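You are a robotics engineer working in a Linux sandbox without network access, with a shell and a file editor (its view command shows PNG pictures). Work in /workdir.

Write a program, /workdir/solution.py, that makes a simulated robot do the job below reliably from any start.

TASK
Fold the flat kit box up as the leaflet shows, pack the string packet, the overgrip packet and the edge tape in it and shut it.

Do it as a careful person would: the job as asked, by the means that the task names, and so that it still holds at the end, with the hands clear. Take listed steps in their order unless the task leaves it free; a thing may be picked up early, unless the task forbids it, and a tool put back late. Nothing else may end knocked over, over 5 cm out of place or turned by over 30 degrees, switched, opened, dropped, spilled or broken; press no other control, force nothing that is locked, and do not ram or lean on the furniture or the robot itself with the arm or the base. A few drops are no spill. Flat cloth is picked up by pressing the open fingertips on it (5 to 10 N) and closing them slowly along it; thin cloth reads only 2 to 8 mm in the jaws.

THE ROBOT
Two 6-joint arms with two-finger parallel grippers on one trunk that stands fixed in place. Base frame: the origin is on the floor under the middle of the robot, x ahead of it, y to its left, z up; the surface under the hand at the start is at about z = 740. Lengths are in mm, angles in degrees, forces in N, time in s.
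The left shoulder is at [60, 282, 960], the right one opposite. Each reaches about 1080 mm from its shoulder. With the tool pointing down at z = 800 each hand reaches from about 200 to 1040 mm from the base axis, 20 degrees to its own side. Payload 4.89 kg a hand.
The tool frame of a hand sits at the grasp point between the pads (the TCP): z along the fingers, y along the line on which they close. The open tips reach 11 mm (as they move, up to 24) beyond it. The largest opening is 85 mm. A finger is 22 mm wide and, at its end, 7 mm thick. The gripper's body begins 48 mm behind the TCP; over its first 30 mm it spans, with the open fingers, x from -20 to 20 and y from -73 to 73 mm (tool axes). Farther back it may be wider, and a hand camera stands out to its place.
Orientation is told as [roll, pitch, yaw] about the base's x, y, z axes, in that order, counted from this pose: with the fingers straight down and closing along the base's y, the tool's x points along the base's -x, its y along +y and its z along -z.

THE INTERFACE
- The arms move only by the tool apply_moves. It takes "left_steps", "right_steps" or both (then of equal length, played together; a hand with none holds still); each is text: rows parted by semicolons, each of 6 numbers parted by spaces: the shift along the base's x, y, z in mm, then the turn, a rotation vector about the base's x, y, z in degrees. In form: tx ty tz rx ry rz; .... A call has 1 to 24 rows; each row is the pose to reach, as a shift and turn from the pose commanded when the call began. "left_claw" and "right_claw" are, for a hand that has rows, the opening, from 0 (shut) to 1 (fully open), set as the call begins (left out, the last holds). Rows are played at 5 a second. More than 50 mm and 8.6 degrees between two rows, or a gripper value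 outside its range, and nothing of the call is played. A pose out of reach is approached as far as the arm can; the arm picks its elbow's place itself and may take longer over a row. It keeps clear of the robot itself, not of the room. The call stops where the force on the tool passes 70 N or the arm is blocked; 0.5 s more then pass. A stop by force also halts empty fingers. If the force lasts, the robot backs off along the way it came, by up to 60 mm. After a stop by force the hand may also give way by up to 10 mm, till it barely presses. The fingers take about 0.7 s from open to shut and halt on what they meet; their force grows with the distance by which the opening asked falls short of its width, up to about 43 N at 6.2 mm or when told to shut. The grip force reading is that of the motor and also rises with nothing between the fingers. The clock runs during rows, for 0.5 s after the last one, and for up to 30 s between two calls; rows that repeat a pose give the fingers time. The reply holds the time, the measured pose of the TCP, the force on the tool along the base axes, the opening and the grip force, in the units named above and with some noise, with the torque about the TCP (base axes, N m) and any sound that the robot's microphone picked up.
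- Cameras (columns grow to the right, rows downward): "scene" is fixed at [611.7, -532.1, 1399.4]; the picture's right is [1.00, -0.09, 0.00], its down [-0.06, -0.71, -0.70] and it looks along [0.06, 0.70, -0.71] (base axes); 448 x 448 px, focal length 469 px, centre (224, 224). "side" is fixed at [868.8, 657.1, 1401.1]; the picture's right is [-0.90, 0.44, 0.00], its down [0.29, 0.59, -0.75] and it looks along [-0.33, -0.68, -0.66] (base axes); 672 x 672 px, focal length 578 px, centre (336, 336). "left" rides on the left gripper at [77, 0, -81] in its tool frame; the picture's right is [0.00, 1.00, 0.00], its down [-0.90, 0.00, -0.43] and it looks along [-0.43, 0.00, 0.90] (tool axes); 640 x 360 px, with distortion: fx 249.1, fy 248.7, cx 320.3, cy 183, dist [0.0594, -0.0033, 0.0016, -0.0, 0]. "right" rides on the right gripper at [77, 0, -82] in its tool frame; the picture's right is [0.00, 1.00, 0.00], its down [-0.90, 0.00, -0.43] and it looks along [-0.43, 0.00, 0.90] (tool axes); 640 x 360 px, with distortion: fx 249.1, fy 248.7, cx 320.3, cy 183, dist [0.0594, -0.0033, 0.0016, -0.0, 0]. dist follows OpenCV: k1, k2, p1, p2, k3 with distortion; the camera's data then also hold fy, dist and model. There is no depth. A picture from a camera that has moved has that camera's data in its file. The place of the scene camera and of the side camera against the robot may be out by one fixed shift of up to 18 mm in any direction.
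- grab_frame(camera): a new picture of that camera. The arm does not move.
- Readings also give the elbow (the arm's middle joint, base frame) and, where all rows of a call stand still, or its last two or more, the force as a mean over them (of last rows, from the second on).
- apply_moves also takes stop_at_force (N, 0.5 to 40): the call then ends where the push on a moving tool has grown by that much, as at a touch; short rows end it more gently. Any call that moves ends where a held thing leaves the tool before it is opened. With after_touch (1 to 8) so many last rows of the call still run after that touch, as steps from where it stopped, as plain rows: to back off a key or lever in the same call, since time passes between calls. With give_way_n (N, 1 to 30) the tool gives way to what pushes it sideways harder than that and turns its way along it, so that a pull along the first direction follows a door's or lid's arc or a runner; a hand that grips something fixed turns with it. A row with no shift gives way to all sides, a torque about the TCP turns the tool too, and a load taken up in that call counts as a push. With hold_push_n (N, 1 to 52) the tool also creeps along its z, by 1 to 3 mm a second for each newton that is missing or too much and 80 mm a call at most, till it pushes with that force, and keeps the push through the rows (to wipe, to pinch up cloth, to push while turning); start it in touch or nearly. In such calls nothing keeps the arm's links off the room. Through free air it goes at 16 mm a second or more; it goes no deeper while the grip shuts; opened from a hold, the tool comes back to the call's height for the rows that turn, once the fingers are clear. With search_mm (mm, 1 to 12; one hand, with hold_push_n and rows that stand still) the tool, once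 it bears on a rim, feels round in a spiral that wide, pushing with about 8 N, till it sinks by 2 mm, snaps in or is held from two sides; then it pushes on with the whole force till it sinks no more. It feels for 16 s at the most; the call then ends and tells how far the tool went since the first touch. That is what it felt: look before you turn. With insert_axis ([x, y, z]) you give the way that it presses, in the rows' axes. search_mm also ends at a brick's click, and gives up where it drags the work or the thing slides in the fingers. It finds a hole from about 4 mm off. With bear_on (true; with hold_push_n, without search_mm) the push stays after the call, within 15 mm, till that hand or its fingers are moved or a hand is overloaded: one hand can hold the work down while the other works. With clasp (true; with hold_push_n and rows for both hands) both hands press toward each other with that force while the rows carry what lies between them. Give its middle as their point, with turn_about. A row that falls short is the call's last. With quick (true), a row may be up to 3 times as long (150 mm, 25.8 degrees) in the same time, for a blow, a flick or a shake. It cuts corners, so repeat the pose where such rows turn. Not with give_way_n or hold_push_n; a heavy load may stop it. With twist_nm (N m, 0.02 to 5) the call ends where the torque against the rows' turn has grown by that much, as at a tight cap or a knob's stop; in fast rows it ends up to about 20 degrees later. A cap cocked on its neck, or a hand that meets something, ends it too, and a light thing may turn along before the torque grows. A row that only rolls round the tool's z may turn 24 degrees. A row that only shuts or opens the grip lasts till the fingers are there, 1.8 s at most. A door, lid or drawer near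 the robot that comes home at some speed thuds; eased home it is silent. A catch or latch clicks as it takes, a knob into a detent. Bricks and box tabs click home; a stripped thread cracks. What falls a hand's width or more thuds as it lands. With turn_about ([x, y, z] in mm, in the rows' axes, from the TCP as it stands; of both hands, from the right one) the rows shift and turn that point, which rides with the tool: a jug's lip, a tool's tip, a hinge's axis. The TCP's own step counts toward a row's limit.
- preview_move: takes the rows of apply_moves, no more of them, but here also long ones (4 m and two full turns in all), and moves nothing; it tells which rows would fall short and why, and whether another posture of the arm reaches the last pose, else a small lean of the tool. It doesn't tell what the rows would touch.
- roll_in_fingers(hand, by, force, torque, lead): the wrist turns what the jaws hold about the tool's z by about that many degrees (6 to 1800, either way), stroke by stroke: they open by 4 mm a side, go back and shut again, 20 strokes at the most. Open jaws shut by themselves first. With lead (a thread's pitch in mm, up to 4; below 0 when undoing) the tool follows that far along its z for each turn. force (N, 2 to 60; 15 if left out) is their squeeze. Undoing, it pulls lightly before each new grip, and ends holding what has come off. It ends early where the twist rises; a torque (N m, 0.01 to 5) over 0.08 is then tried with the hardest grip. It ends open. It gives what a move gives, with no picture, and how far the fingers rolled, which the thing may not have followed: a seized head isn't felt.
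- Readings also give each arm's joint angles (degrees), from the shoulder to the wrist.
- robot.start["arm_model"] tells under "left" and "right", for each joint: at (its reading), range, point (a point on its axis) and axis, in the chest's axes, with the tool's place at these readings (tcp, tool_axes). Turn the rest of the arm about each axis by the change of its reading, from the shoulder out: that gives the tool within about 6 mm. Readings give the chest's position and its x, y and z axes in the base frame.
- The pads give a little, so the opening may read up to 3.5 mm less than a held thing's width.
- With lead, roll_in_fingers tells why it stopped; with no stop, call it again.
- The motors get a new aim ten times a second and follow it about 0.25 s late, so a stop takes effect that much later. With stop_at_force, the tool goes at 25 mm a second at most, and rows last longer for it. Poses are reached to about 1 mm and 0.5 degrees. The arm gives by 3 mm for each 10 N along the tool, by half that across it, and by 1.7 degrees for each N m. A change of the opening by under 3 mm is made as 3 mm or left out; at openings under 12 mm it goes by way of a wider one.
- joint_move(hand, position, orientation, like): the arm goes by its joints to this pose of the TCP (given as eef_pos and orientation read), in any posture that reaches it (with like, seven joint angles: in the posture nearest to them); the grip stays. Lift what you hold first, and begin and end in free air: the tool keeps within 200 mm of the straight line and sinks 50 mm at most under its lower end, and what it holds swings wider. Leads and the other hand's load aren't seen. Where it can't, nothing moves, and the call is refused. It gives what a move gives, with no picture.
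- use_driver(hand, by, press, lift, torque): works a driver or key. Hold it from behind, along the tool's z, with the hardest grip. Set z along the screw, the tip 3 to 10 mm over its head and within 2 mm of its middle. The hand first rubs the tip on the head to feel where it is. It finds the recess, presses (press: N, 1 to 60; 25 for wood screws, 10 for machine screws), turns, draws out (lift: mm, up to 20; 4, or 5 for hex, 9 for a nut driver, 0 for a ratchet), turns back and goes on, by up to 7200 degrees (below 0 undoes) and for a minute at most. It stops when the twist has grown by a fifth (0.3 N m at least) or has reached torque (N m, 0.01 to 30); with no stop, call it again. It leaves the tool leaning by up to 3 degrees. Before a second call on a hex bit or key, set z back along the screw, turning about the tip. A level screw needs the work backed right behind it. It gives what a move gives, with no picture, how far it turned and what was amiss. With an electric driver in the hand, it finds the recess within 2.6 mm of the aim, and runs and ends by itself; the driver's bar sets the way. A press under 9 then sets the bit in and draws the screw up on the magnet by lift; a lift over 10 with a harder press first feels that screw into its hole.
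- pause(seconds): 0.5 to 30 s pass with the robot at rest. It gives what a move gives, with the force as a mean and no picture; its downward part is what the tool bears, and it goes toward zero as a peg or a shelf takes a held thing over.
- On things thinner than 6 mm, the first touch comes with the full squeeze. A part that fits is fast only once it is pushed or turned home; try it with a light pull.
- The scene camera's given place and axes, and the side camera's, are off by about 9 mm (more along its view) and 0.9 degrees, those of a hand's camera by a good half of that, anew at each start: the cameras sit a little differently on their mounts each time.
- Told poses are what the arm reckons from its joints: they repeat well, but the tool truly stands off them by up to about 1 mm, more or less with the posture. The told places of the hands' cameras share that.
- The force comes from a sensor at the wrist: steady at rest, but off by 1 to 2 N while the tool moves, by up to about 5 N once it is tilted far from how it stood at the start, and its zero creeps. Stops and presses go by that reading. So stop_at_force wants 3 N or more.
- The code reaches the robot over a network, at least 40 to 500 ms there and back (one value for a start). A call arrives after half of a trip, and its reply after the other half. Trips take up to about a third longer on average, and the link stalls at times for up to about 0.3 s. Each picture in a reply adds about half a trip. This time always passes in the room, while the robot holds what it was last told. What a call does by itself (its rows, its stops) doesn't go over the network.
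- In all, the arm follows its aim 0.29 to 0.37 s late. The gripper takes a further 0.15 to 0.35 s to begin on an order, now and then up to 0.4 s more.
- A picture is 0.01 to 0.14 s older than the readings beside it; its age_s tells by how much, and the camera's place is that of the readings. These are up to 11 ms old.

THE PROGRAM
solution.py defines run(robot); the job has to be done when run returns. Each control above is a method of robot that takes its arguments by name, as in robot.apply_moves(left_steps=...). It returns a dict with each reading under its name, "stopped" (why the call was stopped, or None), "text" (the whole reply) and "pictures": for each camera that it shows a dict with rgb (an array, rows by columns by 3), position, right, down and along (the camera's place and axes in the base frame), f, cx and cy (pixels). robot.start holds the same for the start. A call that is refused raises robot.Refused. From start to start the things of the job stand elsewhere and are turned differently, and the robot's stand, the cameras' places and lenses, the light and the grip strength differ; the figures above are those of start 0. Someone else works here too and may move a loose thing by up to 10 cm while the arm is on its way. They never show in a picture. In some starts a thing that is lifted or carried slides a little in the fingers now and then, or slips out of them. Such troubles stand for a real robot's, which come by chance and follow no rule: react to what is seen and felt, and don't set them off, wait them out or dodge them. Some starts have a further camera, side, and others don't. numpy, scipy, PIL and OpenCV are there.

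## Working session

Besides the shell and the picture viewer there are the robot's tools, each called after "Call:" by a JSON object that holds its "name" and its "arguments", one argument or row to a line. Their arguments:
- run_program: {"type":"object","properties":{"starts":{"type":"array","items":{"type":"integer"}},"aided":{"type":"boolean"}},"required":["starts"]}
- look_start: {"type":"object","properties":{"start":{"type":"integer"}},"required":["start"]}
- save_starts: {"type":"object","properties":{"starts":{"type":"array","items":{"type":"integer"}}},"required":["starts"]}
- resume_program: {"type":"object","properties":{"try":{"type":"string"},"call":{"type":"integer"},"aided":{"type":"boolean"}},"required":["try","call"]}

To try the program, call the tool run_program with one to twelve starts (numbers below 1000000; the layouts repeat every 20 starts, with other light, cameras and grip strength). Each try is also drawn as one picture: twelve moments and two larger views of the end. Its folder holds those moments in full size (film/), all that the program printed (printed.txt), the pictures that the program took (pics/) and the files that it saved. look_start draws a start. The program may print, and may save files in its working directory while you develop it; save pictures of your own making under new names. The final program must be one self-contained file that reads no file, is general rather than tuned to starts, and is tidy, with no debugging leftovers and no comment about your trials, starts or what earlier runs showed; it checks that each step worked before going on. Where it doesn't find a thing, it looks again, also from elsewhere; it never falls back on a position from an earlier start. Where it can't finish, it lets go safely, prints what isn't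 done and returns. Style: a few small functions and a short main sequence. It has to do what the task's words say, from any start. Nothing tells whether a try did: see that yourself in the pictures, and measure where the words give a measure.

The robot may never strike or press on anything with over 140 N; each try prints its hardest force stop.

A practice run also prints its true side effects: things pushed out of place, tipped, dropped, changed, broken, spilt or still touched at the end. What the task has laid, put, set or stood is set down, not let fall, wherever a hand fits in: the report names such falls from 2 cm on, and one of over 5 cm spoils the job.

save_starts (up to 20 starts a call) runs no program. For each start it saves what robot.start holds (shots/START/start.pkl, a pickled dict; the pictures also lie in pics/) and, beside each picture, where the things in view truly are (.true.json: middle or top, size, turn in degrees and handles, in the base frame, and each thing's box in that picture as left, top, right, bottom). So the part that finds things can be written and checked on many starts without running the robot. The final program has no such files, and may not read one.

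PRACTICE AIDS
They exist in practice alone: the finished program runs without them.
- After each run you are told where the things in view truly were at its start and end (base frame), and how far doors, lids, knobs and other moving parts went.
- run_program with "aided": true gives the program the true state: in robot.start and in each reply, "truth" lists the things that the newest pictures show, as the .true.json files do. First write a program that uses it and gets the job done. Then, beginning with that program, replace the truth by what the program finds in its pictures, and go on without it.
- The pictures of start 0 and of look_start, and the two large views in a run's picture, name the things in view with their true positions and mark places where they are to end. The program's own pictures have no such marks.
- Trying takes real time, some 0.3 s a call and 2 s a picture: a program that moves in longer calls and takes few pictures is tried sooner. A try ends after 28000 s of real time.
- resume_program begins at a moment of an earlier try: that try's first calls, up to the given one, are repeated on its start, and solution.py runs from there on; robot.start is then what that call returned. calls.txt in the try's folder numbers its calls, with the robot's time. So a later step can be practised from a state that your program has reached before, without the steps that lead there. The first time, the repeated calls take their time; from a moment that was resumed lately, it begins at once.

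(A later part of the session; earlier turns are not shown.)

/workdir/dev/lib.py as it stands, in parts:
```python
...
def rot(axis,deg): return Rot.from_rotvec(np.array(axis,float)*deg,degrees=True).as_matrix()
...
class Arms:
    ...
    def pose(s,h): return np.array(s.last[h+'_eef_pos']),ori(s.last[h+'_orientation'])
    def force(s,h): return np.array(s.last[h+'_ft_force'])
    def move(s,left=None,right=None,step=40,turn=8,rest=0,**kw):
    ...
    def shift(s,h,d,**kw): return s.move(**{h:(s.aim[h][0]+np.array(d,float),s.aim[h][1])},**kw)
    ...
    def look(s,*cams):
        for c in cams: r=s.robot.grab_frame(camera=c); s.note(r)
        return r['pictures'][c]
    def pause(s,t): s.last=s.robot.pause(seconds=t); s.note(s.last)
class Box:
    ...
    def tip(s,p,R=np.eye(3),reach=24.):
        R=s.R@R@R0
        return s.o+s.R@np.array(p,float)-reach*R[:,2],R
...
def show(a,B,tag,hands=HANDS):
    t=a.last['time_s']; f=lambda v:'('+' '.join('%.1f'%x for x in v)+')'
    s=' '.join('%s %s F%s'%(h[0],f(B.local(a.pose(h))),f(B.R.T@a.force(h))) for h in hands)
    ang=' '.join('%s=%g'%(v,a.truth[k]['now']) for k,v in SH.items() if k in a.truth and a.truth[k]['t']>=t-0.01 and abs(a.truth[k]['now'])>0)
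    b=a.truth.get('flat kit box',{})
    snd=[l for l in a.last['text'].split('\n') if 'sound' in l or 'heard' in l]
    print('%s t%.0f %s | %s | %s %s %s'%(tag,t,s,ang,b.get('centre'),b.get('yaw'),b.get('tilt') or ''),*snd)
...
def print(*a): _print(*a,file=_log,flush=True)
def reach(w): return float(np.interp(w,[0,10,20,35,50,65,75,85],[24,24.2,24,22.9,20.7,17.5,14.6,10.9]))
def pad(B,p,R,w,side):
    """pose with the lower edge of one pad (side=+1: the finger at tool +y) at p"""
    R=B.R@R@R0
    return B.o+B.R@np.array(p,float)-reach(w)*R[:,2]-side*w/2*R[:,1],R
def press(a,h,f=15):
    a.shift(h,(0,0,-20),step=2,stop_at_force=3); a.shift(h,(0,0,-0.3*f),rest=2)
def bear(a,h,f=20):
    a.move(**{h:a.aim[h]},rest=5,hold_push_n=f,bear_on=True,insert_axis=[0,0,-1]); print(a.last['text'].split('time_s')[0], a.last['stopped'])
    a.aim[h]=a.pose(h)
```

Call:
{"name": "run_program", "arguments": {
  "starts": [0],
  "aided": true
}}

```text
start 0: the program ran to its end; ended at 217 s after 50 calls; force stops 0; side effects: kit box is still touched; picture: runs/007_start0/film.png
truly, at the start (base frame, mm): flat kit box middle [560.0, 107.0, 741.0], turned -99.0 degrees; string packet middle [609.0, 364.0, 748.0], turned -127.0 degrees; flat kit box inside top [562.0, 107.0, 743.0], turned -99.0 degrees; overgrip packet middle [600.0, -195.0, 749.0], turned -121.0 degrees; edge tape middle [686.0, -179.0, 749.0], turned -91.0 degrees; flat kit box left side middle [580.0, 224.0, 741.0], turned to 0.0 degrees (shut 90.0, open 0.0); flat kit box left back ear middle [669.0, 209.0, 741.0], turned to 0.0 degrees (shut 90.0, open 0.0); flat kit box left front ear middle [488.0, 239.0, 741.0], turned to -0.0 degrees (shut 90.0, open 0.0); flat kit box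 left lid wing middle [755.0, 185.0, 741.0], turned to 0.0 degrees (shut 90.0, open 0.0); flat kit box back wall middle [650.0, 92.0, 741.0], turned to -0.0 degrees (shut 90.0, open 0.0); flat kit box front wall middle [471.0, 122.0, 741.0], turned to -0.0 degrees (shut 90.0, open 0.0); flat kit box wall top middle [446.0, 126.0, 741.0], turned to -0.0 degrees (shut 90.0, open 0.0); flat kit box right side middle [541.0, -9.0, 741.0], turned to 0.0 degrees (shut 90.0, open 0.0); flat kit box lid middle [734.0, 78.0, 741.0], turned to 0.0 degrees (shut 90.0, open 0.0); flat kit box right back ear middle [630.0, -24.0, 741.0], turned to 0.0 degrees (shut 90.0, open 0.0); flat kit box inner wall middle [422.0, 130.0, 741.0], turned to 0.0 degrees (shut 90.0, open 0.0)
truly, at the end (base frame, mm): flat kit box middle [562.0, 107.0, 741.0], turned -99.0 degrees; string packet middle [609.0, 364.0, 748.0], turned -127.0 degrees; flat kit box inside top [563.0, 107.0, 743.0], turned -99.0 degrees; overgrip packet middle [600.0, -195.0, 749.0], turned -121.0 degrees; edge tape middle [686.0, -179.0, 749.0], turned -91.0 degrees; flat kit box left side middle [581.0, 224.0, 742.0], turned to 0.1 degrees (shut 90.0, open 0.0); flat kit box right side middle [542.0, -9.0, 742.0], turned to 0.1 degrees (shut 90.0, open 0.0); flat kit box back wall middle [651.0, 93.0, 741.0], turned to 0.1 degrees (shut 90.0, open 0.0); flat kit box front wall middle [472.0, 122.0, 741.0], turned to 0.0 degrees (shut 90.0, open 0.0); flat kit box left back ear middle [670.0, 209.0, 742.0], turned to 0.1 degrees (shut 90.0, open 0.0); flat kit box left front ear middle [489.0, 239.0, 742.0], turned to -0.0 degrees (shut 90.0, open 0.0); flat kit box wall top middle [447.0, 126.0, 742.0], turned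 to -0.0 degrees (shut 90.0, open 0.0); flat kit box right back ear middle [631.0, -24.0, 742.0], turned to 0.1 degrees (shut 90.0, open 0.0); flat kit box right front ear middle [451.0, 6.0, 742.0], turned to 0.0 degrees (shut 90.0, open 0.0); flat kit box inner wall middle [423.0, 130.0, 742.0], turned to -0.0 degrees (shut 90.0, open 0.0); flat kit box lid middle [735.0, 79.0, 742.0], turned to -0.1 degrees (shut 90.0, open 0.0)
truly, parts that move: flat kit box left side turns from 90 (shut) to 0 (open) degrees: 0 at the start, 0 to 8.4 on the way, 0.1 at the end; flat kit box left back ear turns from 90 (shut) to 0 (open) degrees: 0 at the start, 0 to 0.1 on the way, 0.1 at the end; flat kit box left front ear turns from 90 (shut) to 0 (open) degrees: -0 at the start, -0 to -0 on the way, -0 at the end; flat kit box left lid wing turns from 90 (shut) to 0 (open) degrees: 0 at the start, 0 to 0 on the way, 0 at the end; flat kit box back wall turns from 90 (shut) to 0 (open) degrees: -0 at the start, -0 to 0.1 on the way, 0.1 at the end; flat kit box front wall turns from 90 (shut) to 0 (open) degrees: -0 at the start, -0 to -0 on the way, 0 at the end; flat kit box wall top turns from 90 (shut) to 0 (open) degrees: -0 at the start, -0 to -0 on the way, -0 at the end; flat kit box right side turns from 90 (shut) to 0 (open) degrees: 0 at the start, 0 to 0.1 on the way, 0.1 at the end
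```

```bash
cd /workdir; ./lg
```

```text
runs/007_start0
 None
bear t11 l (0.0 117.5 7.0) F(0.0 0.6 0.4) r (0.3 -19.6 3.1) F(-4.4 -2.9 21.3) |  | [560.0, 107.0, 741.0] -99.0 
press t15 l (-0.2 117.2 1.6) F(0.5 0.7 1.5) r (0.4 -19.5 3.2) F(-4.2 -2.8 21.1) |  | [561.0, 107.0, 741.0] -99.0 
in t16 l (-0.3 117.2 1.6) F(1.0 0.8 1.5) r (0.4 -19.5 3.2) F(-4.0 -2.5 21.1) |  | [561.0, 107.0, 741.0] -99.0 
in t18 l (-0.5 116.2 1.3) F(0.1 2.3 2.3) r (0.5 -19.5 3.2) F(-3.8 -2.5 20.8) | BW=0.1 | [561.0, 107.0, 741.0] -99.0 
in t20 l (-0.7 114.4 1.3) F(-0.5 2.2 2.4) r (0.5 -19.5 3.2) F(-3.8 -2.6 21.1) | BW=0.1 | [561.0, 107.0, 741.0] -99.0 
in t21 l (-0.1 113.5 1.2) F(-1.6 1.7 2.4) r (0.5 -19.5 3.2) F(-3.9 -2.5 20.8) | BW=0.1 | [561.0, 107.0, 741.0] -99.0 
in t23 l (-0.1 113.4 1.2) F(-0.4 3.6 1.7) r (0.5 -19.5 3.2) F(-3.8 -2.3 21.2) | BW=0.1 | [561.0, 107.0, 741.0] -99.0 
in t24 l (-0.0 113.1 1.0) F(-0.7 6.4 1.6) r (0.6 -19.4 3.2) F(-3.5 -2.5 21.2) | RS=0.1 BW=0.1 | [561.0, 107.0, 741.0] -99.0 
[-1.30978693e-01  1.36434543e+02  2.73275071e-01]
arc3 t26 l (0.1 112.9 3.2) F(0.5 7.3 -0.7) | LS=2.6 RS=0.1 BW=0.1 | [561.0, 107.0, 741.0] -99.0 
arc6 t28 l (-0.3 112.6 5.0) F(0.4 7.2 -1.5) | LS=4.9 RS=0.1 RBE=0.1 BW=0.1 | [561.0, 107.0, 741.0] -99.0 
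arc10 t30 l (0.2 112.4 7.6) F(-0.2 6.1 -2.6) | LS=8.4 RS=0.1 RBE=0.1 BW=0.1 | [561.0, 107.0, 741.0] -99.0 
arc15 t31 l (-0.4 110.1 12.2) F(-0.1 0.9 -0.1) | RS=0.1 RBE=0.1 BW=0.1 | [561.0, 107.0, 741.0] -99.0 
arc20 t33 l (-0.5 109.1 15.9) F(-0.4 1.1 -0.3) | RS=0.1 RBE=0.1 BW=0.1 | [561.0, 107.0, 741.0] -99.0 
arc30 t35 l (-0.1 106.2 22.3) F(0.0 0.5 -0.3) | RS=0.1 RBE=0.1 BW=0.1 | [561.0, 107.0, 741.0] -99.0 
arc40 t37 l (-0.6 101.6 28.7) F(0.3 0.7 0.0) | RS=0.1 RBE=0.1 BW=0.1 | [561.0, 107.0, 741.0] -99.0 
arc50 t40 l (-0.3 94.1 27.9) F(-0.1 0.7 0.1) | RS=0.1 RBE=0.1 BW=0.1 | [561.0, 107.0, 741.0] -99.0 
arc60 t42 l (-0.3 89.1 31.3) F(-0.1 0.9 0.2) | RS=0.1 RBE=0.1 BW=0.1 | [561.0, 107.0, 741.0] -99.0 
  rel t44 l (0.3 109.8 8.8) F(-0.5 0.1 0.0) | RS=0.1 RBE=0.1 BW=0.1 | [561.0, 107.0, 741.0] -99.0 
  wait t55 l (0.3 109.8 8.9) F(-0.5 0.5 0.1) | RS=0.1 RBE=0.1 BW=0.1 | [561.0, 107.0, 741.0] -99.0 
arc75 t59 l (-0.2 81.6 34.3) F(-0.3 1.0 -0.5) | RS=0.1 RBE=0.1 BW=0.1 | [561.0, 107.0, 741.0] -99.0 
arc90 t61 l (-0.2 72.8 35.2) F(-0.3 1.0 0.1) | RS=0.1 RBE=0.1 BW=0.1 LID=-0.1 | [561.0, 107.0, 741.0] -99.0 
  rel t64 l (0.0 109.7 9.2) F(0.1 0.2 0.8) | RS=0.1 RBE=0.1 BW=0.1 LID=-0.1 | [561.0, 107.0, 741.0] -99.0 
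  wait t75 l (0.0 109.6 9.2) F(-0.3 0.4 0.9) | RS=0.1 RBE=0.1 BW=0.1 LID=-0.1 | [561.0, 107.0, 741.0] -99.0 
arc105 t81 l (0.2 64.6 34.1) F(0.4 0.7 -0.1) | RS=0.1 RBE=0.1 BW=0.1 LID=-0.1 | [561.0, 107.0, 741.0] -99.0 
arc120 t83 l (-0.1 56.2 30.6) F(0.0 1.1 0.3) | RS=0.1 RBE=0.1 BW=0.1 LID=-0.1 | [561.0, 107.0, 741.0] -99.0 
  rel t86 l (0.3 104.7 18.6) F(-0.3 0.8 0.2) | RS=0.1 RBE=0.1 BW=0.1 LID=-0.1 | [561.0, 107.0, 741.0] -99.0 
  wait t97 l (0.2 104.6 18.6) F(-0.2 0.5 0.5) | RS=0.1 RBE=0.1 BW=0.1 LID=-0.1 | [561.0, 107.0, 741.0] -99.0 
arc135 t103 l (-0.1 49.3 25.6) F(-0.0 0.9 -0.2) | RS=0.1 LBE=0.1 RBE=0.1 BW=0.1 LID=-0.1 | [561.0, 107.0, 741.0] -99.0 
arc150 t105 l (-0.2 44.2 20.1) F(-0.4 5.7 3.3) | RS=0.1 LBE=0.1 RBE=0.1 BW=0.1 LID=-0.1 | [561.0, 107.0, 741.0] -99.0 
  rel t109 l (0.5 104.6 18.7) F(0.6 0.2 -0.6) | RS=0.1 LBE=0.1 RBE=0.1 BW=0.1 LID=-0.1 | [561.0, 107.0, 741.0] -99.0 
  wait t120 l (0.4 104.6 18.8) F(0.4 0.4 -0.4) | RS=0.1 LBE=0.1 RBE=0.1 BW=0.1 LID=-0.1 | [561.0, 107.0, 741.0] -99.0 
wait t155 l (-0.3 73.2 33.4) F(0.3 0.4 -0.4) r (1.7 -19.0 3.2) F(-1.3 -0.1 20.0) | LS=0.1 RS=0.1 LBE=0.1 RBE=0.1 BW=0.1 LID=-0.1 | [561.0, 107.0, 741.0] -99.0 
wait t186 l (-0.3 73.2 33.4) F(0.1 0.4 -0.4) r (1.8 -19.0 3.2) F(-1.1 -0.1 20.0) | LS=0.1 RS=0.1 LBE=0.1 RBE=0.1 BW=0.1 LID=-0.1 | [561.0, 107.0, 741.0] -99.0 
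wait t216 l (-0.3 73.2 33.4) F(0.4 0.6 -0.4) r (1.9 -18.9 3.2) F(-1.0 -0.1 19.9) | LS=0.1 RS=0.1 LBE=0.1 RBE=0.1 BW=0.1 LID=-0.1 | [562.0, 107.0, 741.0] -99.0 
```

```bash
cd /workdir
cat > dev/e3.py <<'EOF'
def run(robot):
    a=Arms(robot); B=Box((560,107),-9.4)
    RH=rot(X,25); RL=rot(X,-8); w=50
    a.move(left=pad(B,(0,146,60),RL,w,1),right=B.tip((0,-40,60),RH),left_claw=w/85,right_claw=0,rest=2)
    a.move(left=pad(B,(0,143,6),RL,w,1),right=B.tip((0,-40,10),RH),rest=2)
    a.look('side')
    press(a,'right',1); bear(a,'right',40); show(a,B,'bear'); press(a,'left',0.5); show(a,B,'press')
    def edge(pose): p,R=pose; return B.R.T@(p+reach(w)*R[:,2]+w/2*R[:,1]-B.o)
    N=16
    for i in range(12):
        a.shift('left',-B.R@Y*2.0,rest=2); show(a,B,'in')
        if abs((B.R.T@a.force('left'))[1])>N-3: break
    p0=edge(a.aim['left']); print(p0, edge(a.pose('left')))
    r=p0[1]-96.5; z0=p0[2]
    for th in (4,8,12,16,20,25,30,35,40,50,60):
        t=np.radians(th); er=np.array([0,np.cos(t),np.sin(t)]); et=np.array([0,-np.sin(t),np.cos(t)])
        a.move(left=pad(B,np.array([0,96.5,1.5])+r*er+(z0-1.5)*et,rot(X,-8+th*0.3),w,1),step=2,rest=2)
        F=B.R.T@a.force('left'); t2=np.radians(a.truth['left side']['now'])
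        show(a,B,'arc%d Fr %.1f Ft %.1f'%(th,F@[0,np.cos(t2),np.sin(t2)],F@[0,-np.sin(t2),np.cos(t2)]),['left'])
        r+=np.clip((F@er-N)*0.15,-1,1)
    a.move(left=pad(B,(0,150,40),RL,w,1),step=5,rest=2); show(a,B,'rel')
    a.pause(10); show(a,B,'  wait',['left'])
    a.move(left=pad(B,(0,150,3),RL,w,1),step=8,rest=2);  a.look('side','left')
    a.move(left=pad(B,(0,125,3),RL,w,1),step=5,rest=2); show(a,B,'under')
    for th in (45,60,75,90,105,120,135,150):
        t=np.radians(th)
        a.move(left=pad(B,(0,96.5+33*np.cos(t)+1.5*np.sin(t),1.5+33*np.sin(t)),RL,w,1),step=4,rest=2); show(a,B,'arc%d'%th,['left'])
        if th in(90,120):
            if th<100: a.move(left=pad(B,(0,135,8),RL,w,1),step=6,rest=2)
            else: a.move(left=[pad(B,(0,96,33),RL,w,1),pad(B,(0,130,18),RL,w,1)],step=6,rest=2)
            show(a,B,'  rel',['left'])
            a.pause(10); show(a,B,'  wait',['left'])
            a.move(left=pad(B,(0,125,12),RL,w,1),step=6)
            if th>80: a.move(left=pad(B,(0,98,33),RL,w,1),step=6)
    a.move(left=[pad(B,(0,96,33),RL,w,1),pad(B,(0,130,18),RL,w,1)],step=6,rest=2); show(a,B,'rel')
    a.look('side')
    for i in range(3): a.pause(30); show(a,B,'wait')
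EOF
sed -i "s/abs(a.truth\[k\]\['now'\])>0)/abs(a.truth[k]['now'])>0.4)/" dev/lib.py
./mk e3
```

```text
(no output)
```

Call:
{"name": "run_program", "arguments": {
  "starts": [0],
  "aided": true
}}

```text
start 0: the program ran to its end; ended at 213 s after 51 calls; force stops 0; side effects: kit box is still touched; picture: runs/008_start0/film.png
truly, at the start (base frame, mm): flat kit box middle [560.0, 107.0, 741.0], turned -99.0 degrees; string packet middle [609.0, 364.0, 748.0], turned -127.0 degrees; flat kit box inside top [562.0, 107.0, 743.0], turned -99.0 degrees; overgrip packet middle [600.0, -195.0, 749.0], turned -121.0 degrees; edge tape middle [686.0, -179.0, 749.0], turned -91.0 degrees; flat kit box left side middle [580.0, 224.0, 741.0], turned to 0.0 degrees (shut 90.0, open 0.0); flat kit box left back ear middle [669.0, 209.0, 741.0], turned to 0.0 degrees (shut 90.0, open 0.0); flat kit box left front ear middle [488.0, 239.0, 741.0], turned to -0.0 degrees (shut 90.0, open 0.0); flat kit box left lid wing middle [755.0, 185.0, 741.0], turned to 0.0 degrees (shut 90.0, open 0.0); flat kit box back wall middle [650.0, 92.0, 741.0], turned to -0.0 degrees (shut 90.0, open 0.0); flat kit box front wall middle [471.0, 122.0, 741.0], turned to -0.0 degrees (shut 90.0, open 0.0); flat kit box wall top middle [446.0, 126.0, 741.0], turned to -0.0 degrees (shut 90.0, open 0.0); flat kit box right side middle [541.0, -9.0, 741.0], turned to 0.0 degrees (shut 90.0, open 0.0); flat kit box lid middle [734.0, 78.0, 741.0], turned to 0.0 degrees (shut 90.0, open 0.0); flat kit box right back ear middle [630.0, -24.0, 741.0], turned to 0.0 degrees (shut 90.0, open 0.0); flat kit box inner wall middle [422.0, 130.0, 741.0], turned to 0.0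 degrees (shut 90.0, open 0.0)
truly, at the end (base frame, mm): flat kit box middle [563.0, 108.0, 741.0], turned -99.0 degrees; string packet middle [609.0, 364.0, 748.0], turned -127.0 degrees; flat kit box inside top [564.0, 107.0, 743.0], turned -99.0 degrees; overgrip packet middle [600.0, -195.0, 749.0], turned -121.0 degrees; edge tape middle [686.0, -179.0, 749.0], turned -91.0 degrees; flat kit box left side middle [579.0, 208.0, 763.0], turned to 76.8 degrees (shut 90.0, open 0.0); flat kit box right side middle [544.0, -9.0, 742.0], turned to 0.2 degrees (shut 90.0, open 0.0); flat kit box left back ear middle [668.0, 194.0, 762.0], turned to -2.7 degrees (shut 90.0, open 0.0); flat kit box left front ear middle [488.0, 224.0, 762.0], turned to -2.6 degrees (shut 90.0, open 0.0); flat kit box front wall middle [473.0, 122.0, 742.0], turned to 0.1 degrees (shut 90.0, open 0.0); flat kit box back wall middle [652.0, 93.0, 741.0], turned to 0.1 degrees (shut 90.0, open 0.0); flat kit box right back ear middle [633.0, -23.0, 742.0], turned to 0.2 degrees (shut 90.0, open 0.0); flat kit box right front ear middle [452.0, 6.0, 742.0], turned to 0.0 degrees (shut 90.0, open 0.0); flat kit box wall top middle [449.0, 126.0, 742.0], turned to -0.0 degrees (shut 90.0, open 0.0); flat kit box inner wall middle [425.0, 130.0, 742.0], turned to -0.0 degrees (shut 90.0, open 0.0); flat kit box left lid wing middle [757.0, 185.0, 742.0], turned to -0.0 degrees (shut 90.0, open 0.0)
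truly, parts that move: flat kit box left side turns from 90 (shut) to 0 (open) degrees: 0 at the start, 0 to 141.8 on the way, 76.8 at the end; flat kit box left back ear turns from 90 (shut) to 0 (open) degrees: 0 at the start, -14.6 to 0.1 on the way, -2.7 at the end; flat kit box left front ear turns from 90 (shut) to 0 (open) degrees: -0 at the start, -14.6 to -0 on the way, -2.6 at the end; flat kit box left lid wing turns from 90 (shut) to 0 (open) degrees: 0 at the start, 0 to 0 on the way, -0 at the end; flat kit box back wall turns from 90 (shut) to 0 (open) degrees: -0 at the start, -0 to 0.1 on the way, 0.1 at the end; flat kit box front wall turns from 90 (shut) to 0 (open) degrees: -0 at the start, -0 to 0.1 on the way, 0.1 at the end; flat kit box wall top turns from 90 (shut) to 0 (open) degrees: -0 at the start, -0 to -0 on the way, -0 at the end; flat kit box right side turns from 90 (shut) to 0 (open) degrees: 0 at the start, 0 to 0.2 on the way, 0.2 at the end
```

```bash
cd /workdir; ./lg
```

```text
runs/008_start0
 None
bear t11 l (-0.5 118.2 6.8) F(-0.2 0.6 0.5) r (0.1 -39.7 2.8) F(-7.7 -5.3 39.4) |  | [560.0, 107.0, 741.0] -99.0 
press t16 l (0.1 118.5 0.2) F(-1.4 0.1 3.2) r (0.2 -39.6 2.8) F(-7.0 -4.7 38.9) |  | [561.0, 107.0, 741.0] -99.0 
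in t18 l (0.4 116.7 0.2) F(-0.6 1.8 1.8) r (0.3 -39.6 2.8) F(-7.0 -4.7 39.0) |  | [561.0, 107.0, 741.0] -99.0 
in t19 l (0.4 114.9 0.1) F(-0.1 2.7 3.3) r (0.3 -39.6 2.8) F(-6.9 -4.7 39.0) |  | [561.0, 107.0, 741.0] -99.0 
in t21 l (0.3 113.3 0.1) F(0.0 6.1 3.7) r (0.4 -39.5 2.8) F(-6.8 -4.7 39.0) |  | [561.0, 107.0, 741.0] -99.0 
in t22 l (0.4 112.9 0.0) F(0.5 9.8 1.1) r (0.4 -39.6 2.8) F(-6.8 -5.0 39.0) |  | [561.0, 107.0, 741.0] -99.0 
in t24 l (0.5 112.7 -0.1) F(-0.0 13.7 0.5) r (0.5 -39.6 2.8) F(-6.6 -5.3 39.2) |  | [561.0, 107.0, 741.0] -99.0 
[-2.24709271e-01  1.32899173e+02  1.03404600e-02] [ 5.45387337e-01  1.37903531e+02 -8.79406604e-03]
arc4 Fr 13.2 Ft 0.2 t26 l (0.4 112.7 1.1) F(0.9 13.2 0.8) | LS=2.7 | [561.0, 107.0, 741.0] -99.0 
arc8 Fr 14.1 Ft -2.2 t27 l (0.5 112.2 2.8) F(0.7 14.2 -0.8) | LS=5.6 | [561.0, 107.0, 741.0] -99.0 
arc12 Fr 14.7 Ft -3.4 t29 l (0.3 111.7 5.1) F(1.4 15.0 -1.0) | LS=9.2 | [561.0, 107.0, 741.0] -99.0 
arc16 Fr 14.7 Ft -3.7 t31 l (0.6 111.3 6.4) F(1.6 15.2 -0.6) | LS=12 | [561.0, 107.0, 741.0] -99.0 
arc20 Fr 15.4 Ft -4.5 t33 l (0.5 110.7 8.1) F(1.1 16.1 -0.4) | LS=14.9 | [561.0, 107.0, 741.0] -99.0 
arc25 Fr 16.3 Ft -4.6 t34 l (0.8 109.1 11.3) F(-0.4 16.9 1.5) | LS=20.8 | [561.0, 107.0, 741.0] -99.0 
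arc30 Fr 15.1 Ft -4.9 t36 l (0.8 108.2 13.5) F(-0.1 15.8 1.9) | LS=24.9 | [561.0, 107.0, 741.0] -99.0 
arc35 Fr 15.8 Ft -4.4 t38 l (0.9 106.7 15.8) F(0.6 15.9 4.0) | LS=29.5 | [561.0, 107.0, 741.0] -99.0 
arc40 Fr 15.2 Ft -4.5 t40 l (0.8 105.1 17.9) F(0.7 15.1 4.7) | LS=33.9 | [561.0, 107.0, 741.0] -99.0 
arc50 Fr 15.4 Ft -4.5 t42 l (0.8 100.6 22.2) F(-1.1 14.2 7.5) | LS=44 | [561.0, 106.0, 741.0] -99.0 
arc60 Fr 15.2 Ft -4.3 t44 l (0.8 95.3 25.8) F(-1.7 12.4 9.8) | LS=54.3 | [561.0, 106.0, 741.0] -99.0 
rel t47 l (1.0 125.1 39.2) F(-0.0 0.1 0.0) r (1.1 -40.2 2.8) F(-5.2 -6.2 39.2) | LS=24.8 | [561.0, 106.0, 741.0] -99.0 
  wait t58 l (1.1 125.0 39.2) F(-0.5 0.2 -0.2) | LS=24.7 | [561.0, 107.0, 741.0] -99.0 
under t64 l (1.3 102.5 3.9) F(-0.3 7.8 2.5) r (1.4 -40.0 2.6) F(-4.0 -5.2 38.6) | LS=35.7 | [562.0, 107.0, 741.0] -99.0 
arc45 t66 l (0.8 96.5 22.7) F(-0.1 2.9 -2.5) | LS=52.2 | [562.0, 107.0, 741.0] -99.0 
arc60 t68 l (0.2 89.9 28.9) F(-0.6 3.7 -2.5) | LS=63 | [562.0, 107.0, 741.0] -99.0 
arc75 t70 l (0.5 82.4 32.1) F(0.2 3.5 -2.2) | LS=73.9 | [562.0, 107.0, 741.0] -99.0 
arc90 t72 l (0.4 73.5 33.9) F(-0.3 4.6 -0.8) | LS=87.5 | [562.0, 107.0, 741.0] -99.0 
  rel t75 l (0.6 109.9 7.3) F(-0.2 0.3 0.2) | LS=43.9 | [562.0, 107.0, 741.0] -99.0 
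  wait t86 l (0.6 109.9 7.3) F(0.2 0.2 0.1) | LS=43.9 | [562.0, 107.0, 741.0] -99.0 
arc105 t92 l (0.4 65.4 31.8) F(-1.5 4.6 -1.1) | LS=101.6 | [562.0, 107.0, 741.0] -99.0 
arc120 t94 l (0.4 57.3 29.5) F(0.9 5.3 -0.9) | LS=116.2 | [562.0, 107.0, 741.0] -99.0 
  rel t97 l (1.0 104.6 16.7) F(0.0 0.3 0.1) | LS=60.2 | [562.0, 107.0, 741.0] -99.0 
  wait t108 l (1.0 104.6 16.7) F(0.2 0.2 0.0) | LS=60.2 | [562.0, 107.0, 741.0] -99.0 
arc135 t114 l (0.9 50.7 24.3) F(0.0 4.8 0.7) | LS=131.6 | [562.0, 107.0, 741.0] -99.0 
arc150 t116 l (0.7 46.4 20.1) F(-0.9 7.8 8.5) | LS=141.8 LFE=-14.6 LBE=-14.6 | [562.0, 107.0, 741.0] -99.0 
rel t120 l (1.0 105.1 17.1) F(-0.0 0.1 0.2) r (2.2 -39.3 2.6) F(-2.4 -3.1 38.5) | LS=76.9 LFE=-2.7 LBE=-2.8 | [562.0, 107.0, 741.0] -99.0 
wait t152 l (1.0 105.1 17.2) F(-0.3 0.5 -0.1) r (2.5 -39.0 2.6) F(-2.0 -2.4 38.1) | LS=76.9 LFE=-2.7 LBE=-2.7 | [562.0, 107.0, 741.0] -99.0 
wait t182 l (1.1 105.1 17.1) F(-0.4 0.0 -0.2) r (2.5 -38.9 2.5) F(-1.6 -1.4 38.0) | LS=76.8 LFE=-2.6 LBE=-2.7 | [563.0, 107.0, 741.0] -99.0 
wait t213 l (1.1 105.1 17.1) F(-0.0 0.1 0.3) r (2.6 -38.8 2.6) F(-1.1 -1.1 37.9) | LS=76.8 LFE=-2.6 LBE=-2.7 | [563.0, 108.0, 741.0] -99.0 
```

```bash
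cd /workdir
cat > dev/s1.py <<'EOF'
SIGN={'left':1,'right':-1}; OTHER={'left':'right','right':'left'}
def lean(d,deg,spin=0): return rot(np.cross(Z,d),deg)@rot(Z,spin)
def V(*a): return np.array(a,float)
def sync(a,*hs):
    for h in hs or HANDS: a.aim[h]=a.pose(h)
def touch(a,h,depth=20): return a.shift(h,(0,0,-depth),step=2,stop_at_force=3)
def hold(a,B,h,p,R,w,f=40):
    up=B.tip(V(*p[:2],75),R,reach(w))
    a.move(**{h:up,h+'_claw':w/85},rest=1); sync(a,h)
    a.move(**{h:B.tip(V(*p[:2],p[2]+9),R,reach(w))},step=20,rest=1)
    touch(a,h)
    kw=dict(hold_push_n=f,bear_on=True,insert_axis=[0,0,-1])
    a.move(**{h:a.aim[h]},rest=5,**kw); show(a,B,'hold1',[h])
    F=a.force(h)*[1,1,0]
    a.shift(h,F*0.17,rest=3,**kw); show(a,B,'hold2',[h]); sync(a,h)
def unhold(a,h,up=75):
    a.shift(h,(0,0,20),step=7,rest=1); sync(a,h); a.shift(h,(0,0,up-20))
class Crease:
    def __init__(s,B,p,e): s.B=B; s.p=V(*p); s.e=V(*e)
    def dirs(s,deg):
        t=np.radians(deg); return np.cos(t)*s.e+np.sin(t)*Z, -np.sin(t)*s.e+np.cos(t)*Z
    def at(s,deg,r,n=0): er,et=s.dirs(deg); return s.p+r*er+n*et
    def pad(s,p,tilt,spin,w):
        side=np.sign((rot(Z,spin)@Y)@s.e)
        return pad(s.B,p,lean(s.e,tilt,spin),w,side)
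def lift_edge(a,h,C,L,spin,N=16,upto=60,w=40):
    B=C.B
    def go(p,tilt=9,**kw): return a.move(**{h:C.pad(p,tilt,spin,w)},**kw)
    def where():
        o=C.pad(V(0,0,0),9,spin,w)[0]; return B.R.T@(a.pose(h)[0]-o)
    go(C.at(0,L-10,70),**{h+'_claw':w/85},rest=1); sync(a,h)
    go(C.at(0,L-10,7),step=20,rest=1); touch(a,h); z=where()[2]-2.4; show(a,B,'card z %.1f'%z,[h])
    n=z-1.5
    go(C.at(0,L-10,n+6)); go(C.at(0,L+6,n+6)); go(C.at(0,L+6,n),rest=2)
    n+=z-where()[2]; r=L+6; F0=a.force(h)
    for i in range(14):
        r-=3 if i<3 else 2
        go(C.at(0,r,n),rest=2); F=B.R.T@(a.force(h)-F0); n+=np.clip(z-where()[2],-.5,.5)*0.7
        if F@C.e>N-3: break
    show(a,B,'edge r %.1f meas %.1f'%(r,(where()-C.p)@C.e),[h])
    for th in [t for t in (5,10,16,23,31,40,50,60) if t<=upto]:
        go(C.at(th,r,n),9-th*0.3,step=2.5,rest=2); F=B.R.T@(a.force(h)-F0); er,et=C.dirs(th)
        r+=np.clip((F@er-N)*0.2,-1.5,1.5)
        if th in(10,upto): show(a,B,'lift %d Fr %.1f Ft %.1f'%(th,F@er,F@et),[h])
    go(C.at(upto,r+4,n),9-th*0.3,step=2); go(C.at(upto-25,L+8),step=8,rest=1); sync(a,h); show(a,B,'let go',[h])
def side(a,B,h):
    s=SIGN[h]; o=OTHER[h]
    hold(a,B,o,(0,-s*35,3),lean(-s*Y,20,s*90),50)
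    C=Crease(B,(0,s*96.5,1.5),s*Y)
    lift_edge(a,h,C,43,0)
    def tip(p,t): return B.tip(p,lean(C.e,t))
    a.move(**{h:tip(C.at(0,58,30),20),h+'_claw':0},rest=2)
    a.move(**{h:[tip(C.at(0,54,5),20)]+[tip(C.at(t,35,-6),20) for t in(30,45,60,75,90,105,120)]},step=6,rest=2); show(a,B,'120',[h])
    for t in (135,145,155,162):
        a.move(**{h:tip(C.at(t,35,-5),20)},step=4,rest=2); show(a,B,str(t),[h])
    a.move(**{h:[tip(C.at(t,35,-6),20) for t in(140,120,100,80,65)]+[tip(C.at(60,70),20)]},step=12,rest=2); show(a,B,'rel',[h])
    a.shift(h,(0,0,30)); unhold(a,o)
def ears(a,B,h):
    s=SIGN[h]; o=OTHER[h]; w=60
    a.move(**{h:B.tip((0,s*150,90))})
    hold(a,B,o,(0,-s*25,3),lean(-s*Y,22,s*90),40,20)
    R=lean(s*Y,8)
    for d in (-1,1):
        def fin(u,v,z=22,w=w): return pad(B,(d*u,s*v,z),R,w,-s)
        a.move(**{h:fin(98,128,70),h+'_claw':w/85},rest=1); sync(a,h)
        a.move(**{h:fin(98,128,28)},step=15)
        for u,v in((102,100),(97,78),(80,62),(60,60),(42,62)):
            a.move(**{h:fin(u,v,26)},step=6,rest=1); show(a,B,'ear %d %d'%(u,v),[h])
        for ww in (40,24,14):
            a.move(**{h:B.tip((d*38,s*(93+(60-ww)*0.06),20),R,reach(ww)),h+'_claw':ww/85},step=3,rest=3); show(a,B,'sq %d %.1f'%(ww,a.last[h+'_width']),[h])
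        a.move(**{h:fin(42,60,24),h+'_claw':w/85},step=4,rest=2)
        a.move(**{h:[fin(70,58,26),fin(85,58,26),fin(85,58,70)]},step=10,rest=1); show(a,B,'ear free',[h])
    unhold(a,o)
EOF
cat > dev/e4.py <<'EOF'
def run(robot):
    a=Arms(robot); B=Box((560,107),-9.4)
    a.look('side')
    side(a,B,'left'); side(a,B,'right'); a.look('side')
    ears(a,B,'left'); a.look('side'); ears(a,B,'right'); a.look('side')
EOF
./mk s1 e4
```

```text
(no output)
```

Call:
{"name": "run_program", "arguments": {
  "starts": [0],
  "aided": true
}}

```text
start 0: the program ran to its end; ended at 301 s after 150 calls; force stops 0; side effects: none; picture: runs/009_start0/film.png
truly, at the start (base frame, mm): flat kit box middle [560.0, 107.0, 741.0], turned -99.0 degrees; string packet middle [609.0, 364.0, 748.0], turned -127.0 degrees; flat kit box inside top [562.0, 107.0, 743.0], turned -99.0 degrees; overgrip packet middle [600.0, -195.0, 749.0], turned -121.0 degrees; edge tape middle [686.0, -179.0, 749.0], turned -91.0 degrees; flat kit box left side middle [580.0, 224.0, 741.0], turned to 0.0 degrees (shut 90.0, open 0.0); flat kit box left back ear middle [669.0, 209.0, 741.0], turned to 0.0 degrees (shut 90.0, open 0.0); flat kit box left front ear middle [488.0, 239.0, 741.0], turned to -0.0 degrees (shut 90.0, open 0.0); flat kit box left lid wing middle [755.0, 185.0, 741.0], turned to 0.0 degrees (shut 90.0, open 0.0); flat kit box back wall middle [650.0, 92.0, 741.0], turned to -0.0 degrees (shut 90.0, open 0.0); flat kit box front wall middle [471.0, 122.0, 741.0], turned to -0.0 degrees (shut 90.0, open 0.0); flat kit box wall top middle [446.0, 126.0, 741.0], turned to -0.0 degrees (shut 90.0, open 0.0); flat kit box right side middle [541.0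, -9.0, 741.0], turned to 0.0 degrees (shut 90.0, open 0.0); flat kit box lid middle [734.0, 78.0, 741.0], turned to 0.0 degrees (shut 90.0, open 0.0); flat kit box right back ear middle [630.0, -24.0, 741.0], turned to 0.0 degrees (shut 90.0, open 0.0); flat kit box inner wall middle [422.0, 130.0, 741.0], turned to 0.0 degrees (shut 90.0, open 0.0)
truly, at the end (base frame, mm): flat kit box middle [560.0, 107.0, 741.0], turned -99.0 degrees; string packet middle [609.0, 364.0, 748.0], turned -127.0 degrees; flat kit box inside top [562.0, 107.0, 743.0], turned -99.0 degrees; overgrip packet middle [600.0, -195.0, 749.0], turned -121.0 degrees; edge tape middle [686.0, -179.0, 749.0], turned -91.0 degrees; flat kit box right back ear middle [629.0, -24.0, 742.0], turned to 0.2 degrees (shut 90.0, open 0.0); flat kit box right side middle [540.0, -9.0, 742.0], turned to 0.1 degrees (shut 90.0, open 0.0); flat kit box back wall middle [650.0, 92.0, 742.0], turned to 0.0 degrees (shut 90.0, open 0.0); flat kit box left side middle [579.0, 224.0, 742.0], turned to 0.1 degrees (shut 90.0, open 0.0); flat kit box right lid wing middle [719.0, -29.0, 742.0], turned to 0.0 degrees (shut 90.0, open 0.0); flat kit box front wall middle [470.0, 122.0, 742.0], turned to 0.1 degrees (shut 90.0, open 0.0); flat kit box lid middle [734.0, 78.0, 742.0], turned to -0.0 degrees (shut 90.0, open 0.0); flat kit box wall top middle [446.0, 126.0, 742.0], turned to -0.0 degrees (shut 90.0, open 0.0); flat kit box left back ear middle [668.0, 209.0, 742.0], turned to 0.3 degrees (shut 90.0, open 0.0); flat kit box left front ear middle [488.0, 239.0, 742.0], turned to 0.1 degrees (shut 90.0, open 0.0); flat kit box inner wall middle [422.0, 130.0, 742.0], turned to -0.0 degrees (shut 90.0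, open 0.0)
truly, parts that move: flat kit box left side turns from 90 (shut) to 0 (open) degrees: 0 at the start, 0 to 0.9 on the way, 0.1 at the end; flat kit box left back ear turns from 90 (shut) to 0 (open) degrees: 0 at the start, 0 to 0.3 on the way, 0.3 at the end; flat kit box left front ear turns from 90 (shut) to 0 (open) degrees: -0 at the start, -0 to 0.1 on the way, 0.1 at the end; flat kit box left lid wing turns from 90 (shut) to 0 (open) degrees: 0 at the start, 0 to 0 on the way, 0 at the end; flat kit box back wall turns from 90 (shut) to 0 (open) degrees: -0 at the start, -0 to 0.1 on the way, 0 at the end; flat kit box front wall turns from 90 (shut) to 0 (open) degrees: -0 at the start, -0 to 0.1 on the way, 0.1 at the end; flat kit box wall top turns from 90 (shut) to 0 (open) degrees: -0 at the start, -0 to -0 on the way, -0 at the end; flat kit box right side turns from 90 (shut) to 0 (open) degrees: 0 at the start, 0 to 0.1 on the way, 0.1 at the end
```

```bash
cd /workdir; ./lg
```

```text
runs/009_start0
hold1 t10 r (0.8 -33.6 2.6) F(-4.4 -5.2 39.0) |  | [561.0, 107.0, 741.0] -99.0 
hold2 t12 r (0.5 -33.6 2.6) F(-2.8 -2.3 40.1) |  | [561.0, 107.0, 741.0] -99.0 
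card z 1.0 t18 l (0.8 109.0 4.7) F(-0.7 0.5 0.8) |  | [561.0, 107.0, 741.0] -99.0 
edge r 34.0 meas 40.2 t32 l (-0.1 117.1 2.0) F(-1.5 18.6 0.5) | LS=0.9 | [561.0, 107.0, 741.0] -99.0 
lift 10 Fr -0.3 Ft -0.8 t36 l (0.1 108.2 6.3) F(-0.4 0.4 -0.2) |  | [561.0, 107.0, 741.0] -99.0 
lift 60 Fr -0.9 Ft 0.0 t47 l (-0.1 89.4 16.3) F(0.1 0.1 -0.2) |  | [561.0, 107.0, 741.0] -99.0 
let go t51 l (-1.0 117.4 32.3) F(-0.2 -0.2 -0.3) |  | [561.0, 107.0, 741.0] -99.0 
120 t60 l (0.8 84.4 34.2) F(-0.3 1.3 0.2) |  | [561.0, 107.0, 741.0] -99.0 
135 t62 l (0.8 75.6 29.3) F(0.1 0.7 0.6) |  | [561.0, 107.0, 741.0] -99.0 
145 t63 l (0.9 71.4 25.5) F(-0.4 1.2 0.7) |  | [561.0, 107.0, 741.0] -99.0 
155 t65 l (0.3 67.3 20.4) F(-0.4 1.1 0.6) |  | [561.0, 107.0, 741.0] -99.0 
162 t67 l (-0.1 65.0 16.5) F(-0.8 0.9 -0.4) |  | [561.0, 107.0, 741.0] -99.0 
rel t71 l (0.7 131.4 61.6) F(-0.5 1.0 -0.2) |  | [561.0, 107.0, 741.0] -99.0 
STOP stopped in row 4 (right hand): the held thing left the tool; the commanded pose is now the measured one
hold1 t86 l (0.6 33.3 2.0) F(-7.5 -0.4 41.6) |  | [560.0, 107.0, 741.0] -99.0 
hold2 t88 l (0.5 33.3 2.1) F(-4.1 -0.7 40.6) |  | [560.0, 107.0, 741.0] -99.0 
card z 1.6 t95 r (0.2 -110.3 5.3) F(-0.4 0.3 0.1) |  | [560.0, 107.0, 741.0] -99.0 
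edge r 18.0 meas 18.6 t122 r (0.6 -95.4 4.1) F(-0.6 -6.3 10.3) |  | [560.0, 107.0, 741.0] -99.0 
lift 10 Fr 3.8 Ft 4.6 t125 r (0.2 -94.2 3.2) F(-0.4 -2.9 5.2) |  | [560.0, 107.0, 741.0] -99.0 
lift 60 Fr 5.1 Ft 3.7 t136 r (0.0 -82.2 3.3) F(-2.6 0.7 6.3) |  | [560.0, 107.0, 741.0] -100.0 
let go t140 r (-0.3 -117.5 31.7) F(-0.2 0.3 -0.1) |  | [560.0, 107.0, 741.0] -100.0 
120 t147 r (0.1 -84.0 35.1) F(0.5 0.2 -0.1) |  | [560.0, 107.0, 741.0] -100.0 
135 t149 r (0.4 -75.7 29.8) F(-0.2 0.5 -0.2) |  | [560.0, 107.0, 741.0] -100.0 
145 t151 r (0.8 -70.3 25.9) F(0.3 0.0 0.0) |  | [560.0, 107.0, 741.0] -100.0 
155 t153 r (0.3 -67.0 21.1) F(-0.0 0.1 0.0) |  | [560.0, 107.0, 741.0] -100.0 
162 t154 r (0.4 -64.7 17.1) F(0.2 0.2 -0.4) |  | [560.0, 107.0, 741.0] -100.0 
rel t158 r (0.3 -130.9 62.2) F(-0.1 0.6 -1.0) |  | [560.0, 107.0, 741.0] -100.0 
STOP stopped in row 4 (left hand): the held thing left the tool; the commanded pose is now the measured one
hold1 t177 r (-0.1 -24.4 4.9) F(-3.0 -2.3 20.4) |  | [560.0, 107.0, 741.0] -99.0 
hold2 t179 r (-0.2 -24.4 5.0) F(-1.4 -2.0 19.3) |  | [560.0, 107.0, 741.0] -99.0 
ear 102 100 t185 l (-102.3 129.3 16.1) F(-0.2 0.9 0.2) |  | [560.0, 107.0, 741.0] -99.0 
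ear 97 78 t187 l (-97.8 107.1 15.5) F(0.1 0.8 -0.5) |  | [560.0, 107.0, 741.0] -99.0 
ear 80 62 t189 l (-80.4 91.2 16.5) F(0.3 1.2 -0.6) |  | [560.0, 107.0, 741.0] -99.0 
ear 60 60 t191 l (-60.2 89.1 16.5) F(0.0 0.6 -0.3) |  | [560.0, 107.0, 741.0] -99.0 
ear 42 62 t193 l (-42.1 91.5 15.8) F(-0.2 0.9 -0.3) |  | [560.0, 107.0, 741.0] -99.0 
sq 40 40.0 t195 l (-38.1 94.5 17.9) F(0.2 0.0 -0.6) |  | [560.0, 107.0, 741.0] -99.0 
sq 24 23.9 t196 l (-38.5 95.1 19.4) F(-0.0 0.2 -0.8) |  | [560.0, 107.0, 741.0] -99.0 
sq 14 13.9 t198 l (-38.0 96.4 19.7) F(-0.0 0.7 -0.1) |  | [560.0, 107.0, 741.0] -99.0 
ear free t204 l (-85.5 87.2 59.6) F(0.3 0.5 -0.5) |  | [560.0, 107.0, 741.0] -99.0 
ear 102 100 t210 l (102.1 129.1 16.6) F(0.4 1.0 -0.3) |  | [560.0, 107.0, 741.0] -99.0 
ear 97 78 t212 l (96.7 106.5 16.7) F(0.2 0.4 0.0) |  | [560.0, 107.0, 741.0] -99.0 
ear 80 62 t214 l (80.0 90.2 17.1) F(-0.0 0.7 -0.3) |  | [560.0, 107.0, 741.0] -99.0 
ear 60 60 t216 l (60.5 88.7 17.0) F(0.9 0.7 -0.7) |  | [560.0, 107.0, 741.0] -99.0 
ear 42 62 t218 l (41.9 90.5 16.5) F(0.7 0.3 0.0) |  | [560.0, 107.0, 741.0] -99.0 
sq 40 40.9 t220 l (38.2 94.0 18.4) F(0.4 -0.2 -0.3) |  | [560.0, 107.0, 741.0] -99.0 
sq 24 23.6 t222 l (37.8 95.0 19.4) F(0.3 0.4 0.1) |  | [560.0, 107.0, 741.0] -99.0 
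sq 14 13.6 t224 l (37.9 95.7 20.4) F(0.3 0.2 -0.3) |  | [560.0, 108.0, 741.0] -99.0 
ear free t229 l (84.6 86.7 60.1) F(-0.0 0.8 -0.8) |  | [560.0, 108.0, 741.0] -99.0 
hold1 t246 l (1.2 25.0 4.5) F(-2.2 0.9 18.5) |  | [560.0, 107.0, 741.0] -99.0 
hold2 t248 l (1.2 25.0 4.6) F(-1.9 -0.0 20.0) |  | [560.0, 107.0, 741.0] -99.0 
ear 102 100 t254 r (-102.5 -128.5 17.1) F(-0.1 0.1 0.1) |  | [560.0, 107.0, 741.0] -99.0 
ear 97 78 t255 r (-97.3 -106.6 17.0) F(-0.6 0.2 0.1) |  | [560.0, 107.0, 741.0] -99.0 
ear 80 62 t257 r (-79.9 -90.4 17.0) F(-0.4 0.0 -0.1) |  | [560.0, 107.0, 741.0] -99.0 
ear 60 60 t259 r (-60.1 -88.3 16.9) F(-0.5 0.2 -0.1) |  | [560.0, 107.0, 741.0] -99.0 
ear 42 62 t261 r (-41.9 -90.8 16.7) F(-0.8 0.6 0.2) |  | [560.0, 107.0, 741.0] -99.0 
sq 40 40.0 t263 r (-38.1 -94.0 18.5) F(-0.3 0.4 0.1) |  | [560.0, 107.0, 741.0] -99.0 
sq 24 23.9 t265 r (-38.3 -95.0 19.8) F(-0.4 0.4 0.0) |  | [560.0, 107.0, 741.0] -99.0 
sq 14 13.9 t267 r (-38.1 -95.4 20.5) F(-0.5 0.2 -0.1) |  | [560.0, 107.0, 741.0] -99.0 
ear free t273 r (-84.9 -86.6 60.9) F(-0.5 0.6 0.0) |  | [560.0, 107.0, 741.0] -99.0 
ear 102 100 t279 r (101.9 -128.5 16.1) F(-0.2 -0.0 0.4) |  | [560.0, 107.0, 741.0] -99.0 
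ear 97 78 t281 r (96.5 -106.5 16.2) F(-0.1 0.2 0.0) |  | [560.0, 107.0, 741.0] -99.0 
ear 80 62 t283 r (80.4 -90.4 16.6) F(-0.0 0.1 -0.1) |  | [560.0, 107.0, 741.0] -99.0 
ear 60 60 t285 r (60.5 -88.4 16.5) F(0.1 0.1 0.0) |  | [560.0, 107.0, 741.0] -99.0 
ear 42 62 t287 r (41.7 -90.3 16.5) F(-0.1 0.1 0.2) |  | [560.0, 107.0, 741.0] -99.0 
sq 40 40.9 t289 r (38.5 -93.8 18.0) F(-0.1 0.6 0.1) |  | [560.0, 107.0, 741.0] -99.0 
sq 24 23.6 t290 r (38.1 -94.9 19.2) F(-0.1 0.6 0.2) |  | [560.0, 107.0, 741.0] -99.0 
sq 14 13.6 t293 r (37.8 -95.0 19.4) F(-0.2 0.5 0.1) |  | [560.0, 107.0, 741.0] -99.0 
ear free t298 r (84.9 -87.1 60.1) F(-0.5 0.0 0.0) |  | [560.0, 107.0, 741.0] -99.0 
STOP stopped in row 4 (left hand): the held thing left the tool; the commanded pose is now the measured one
```

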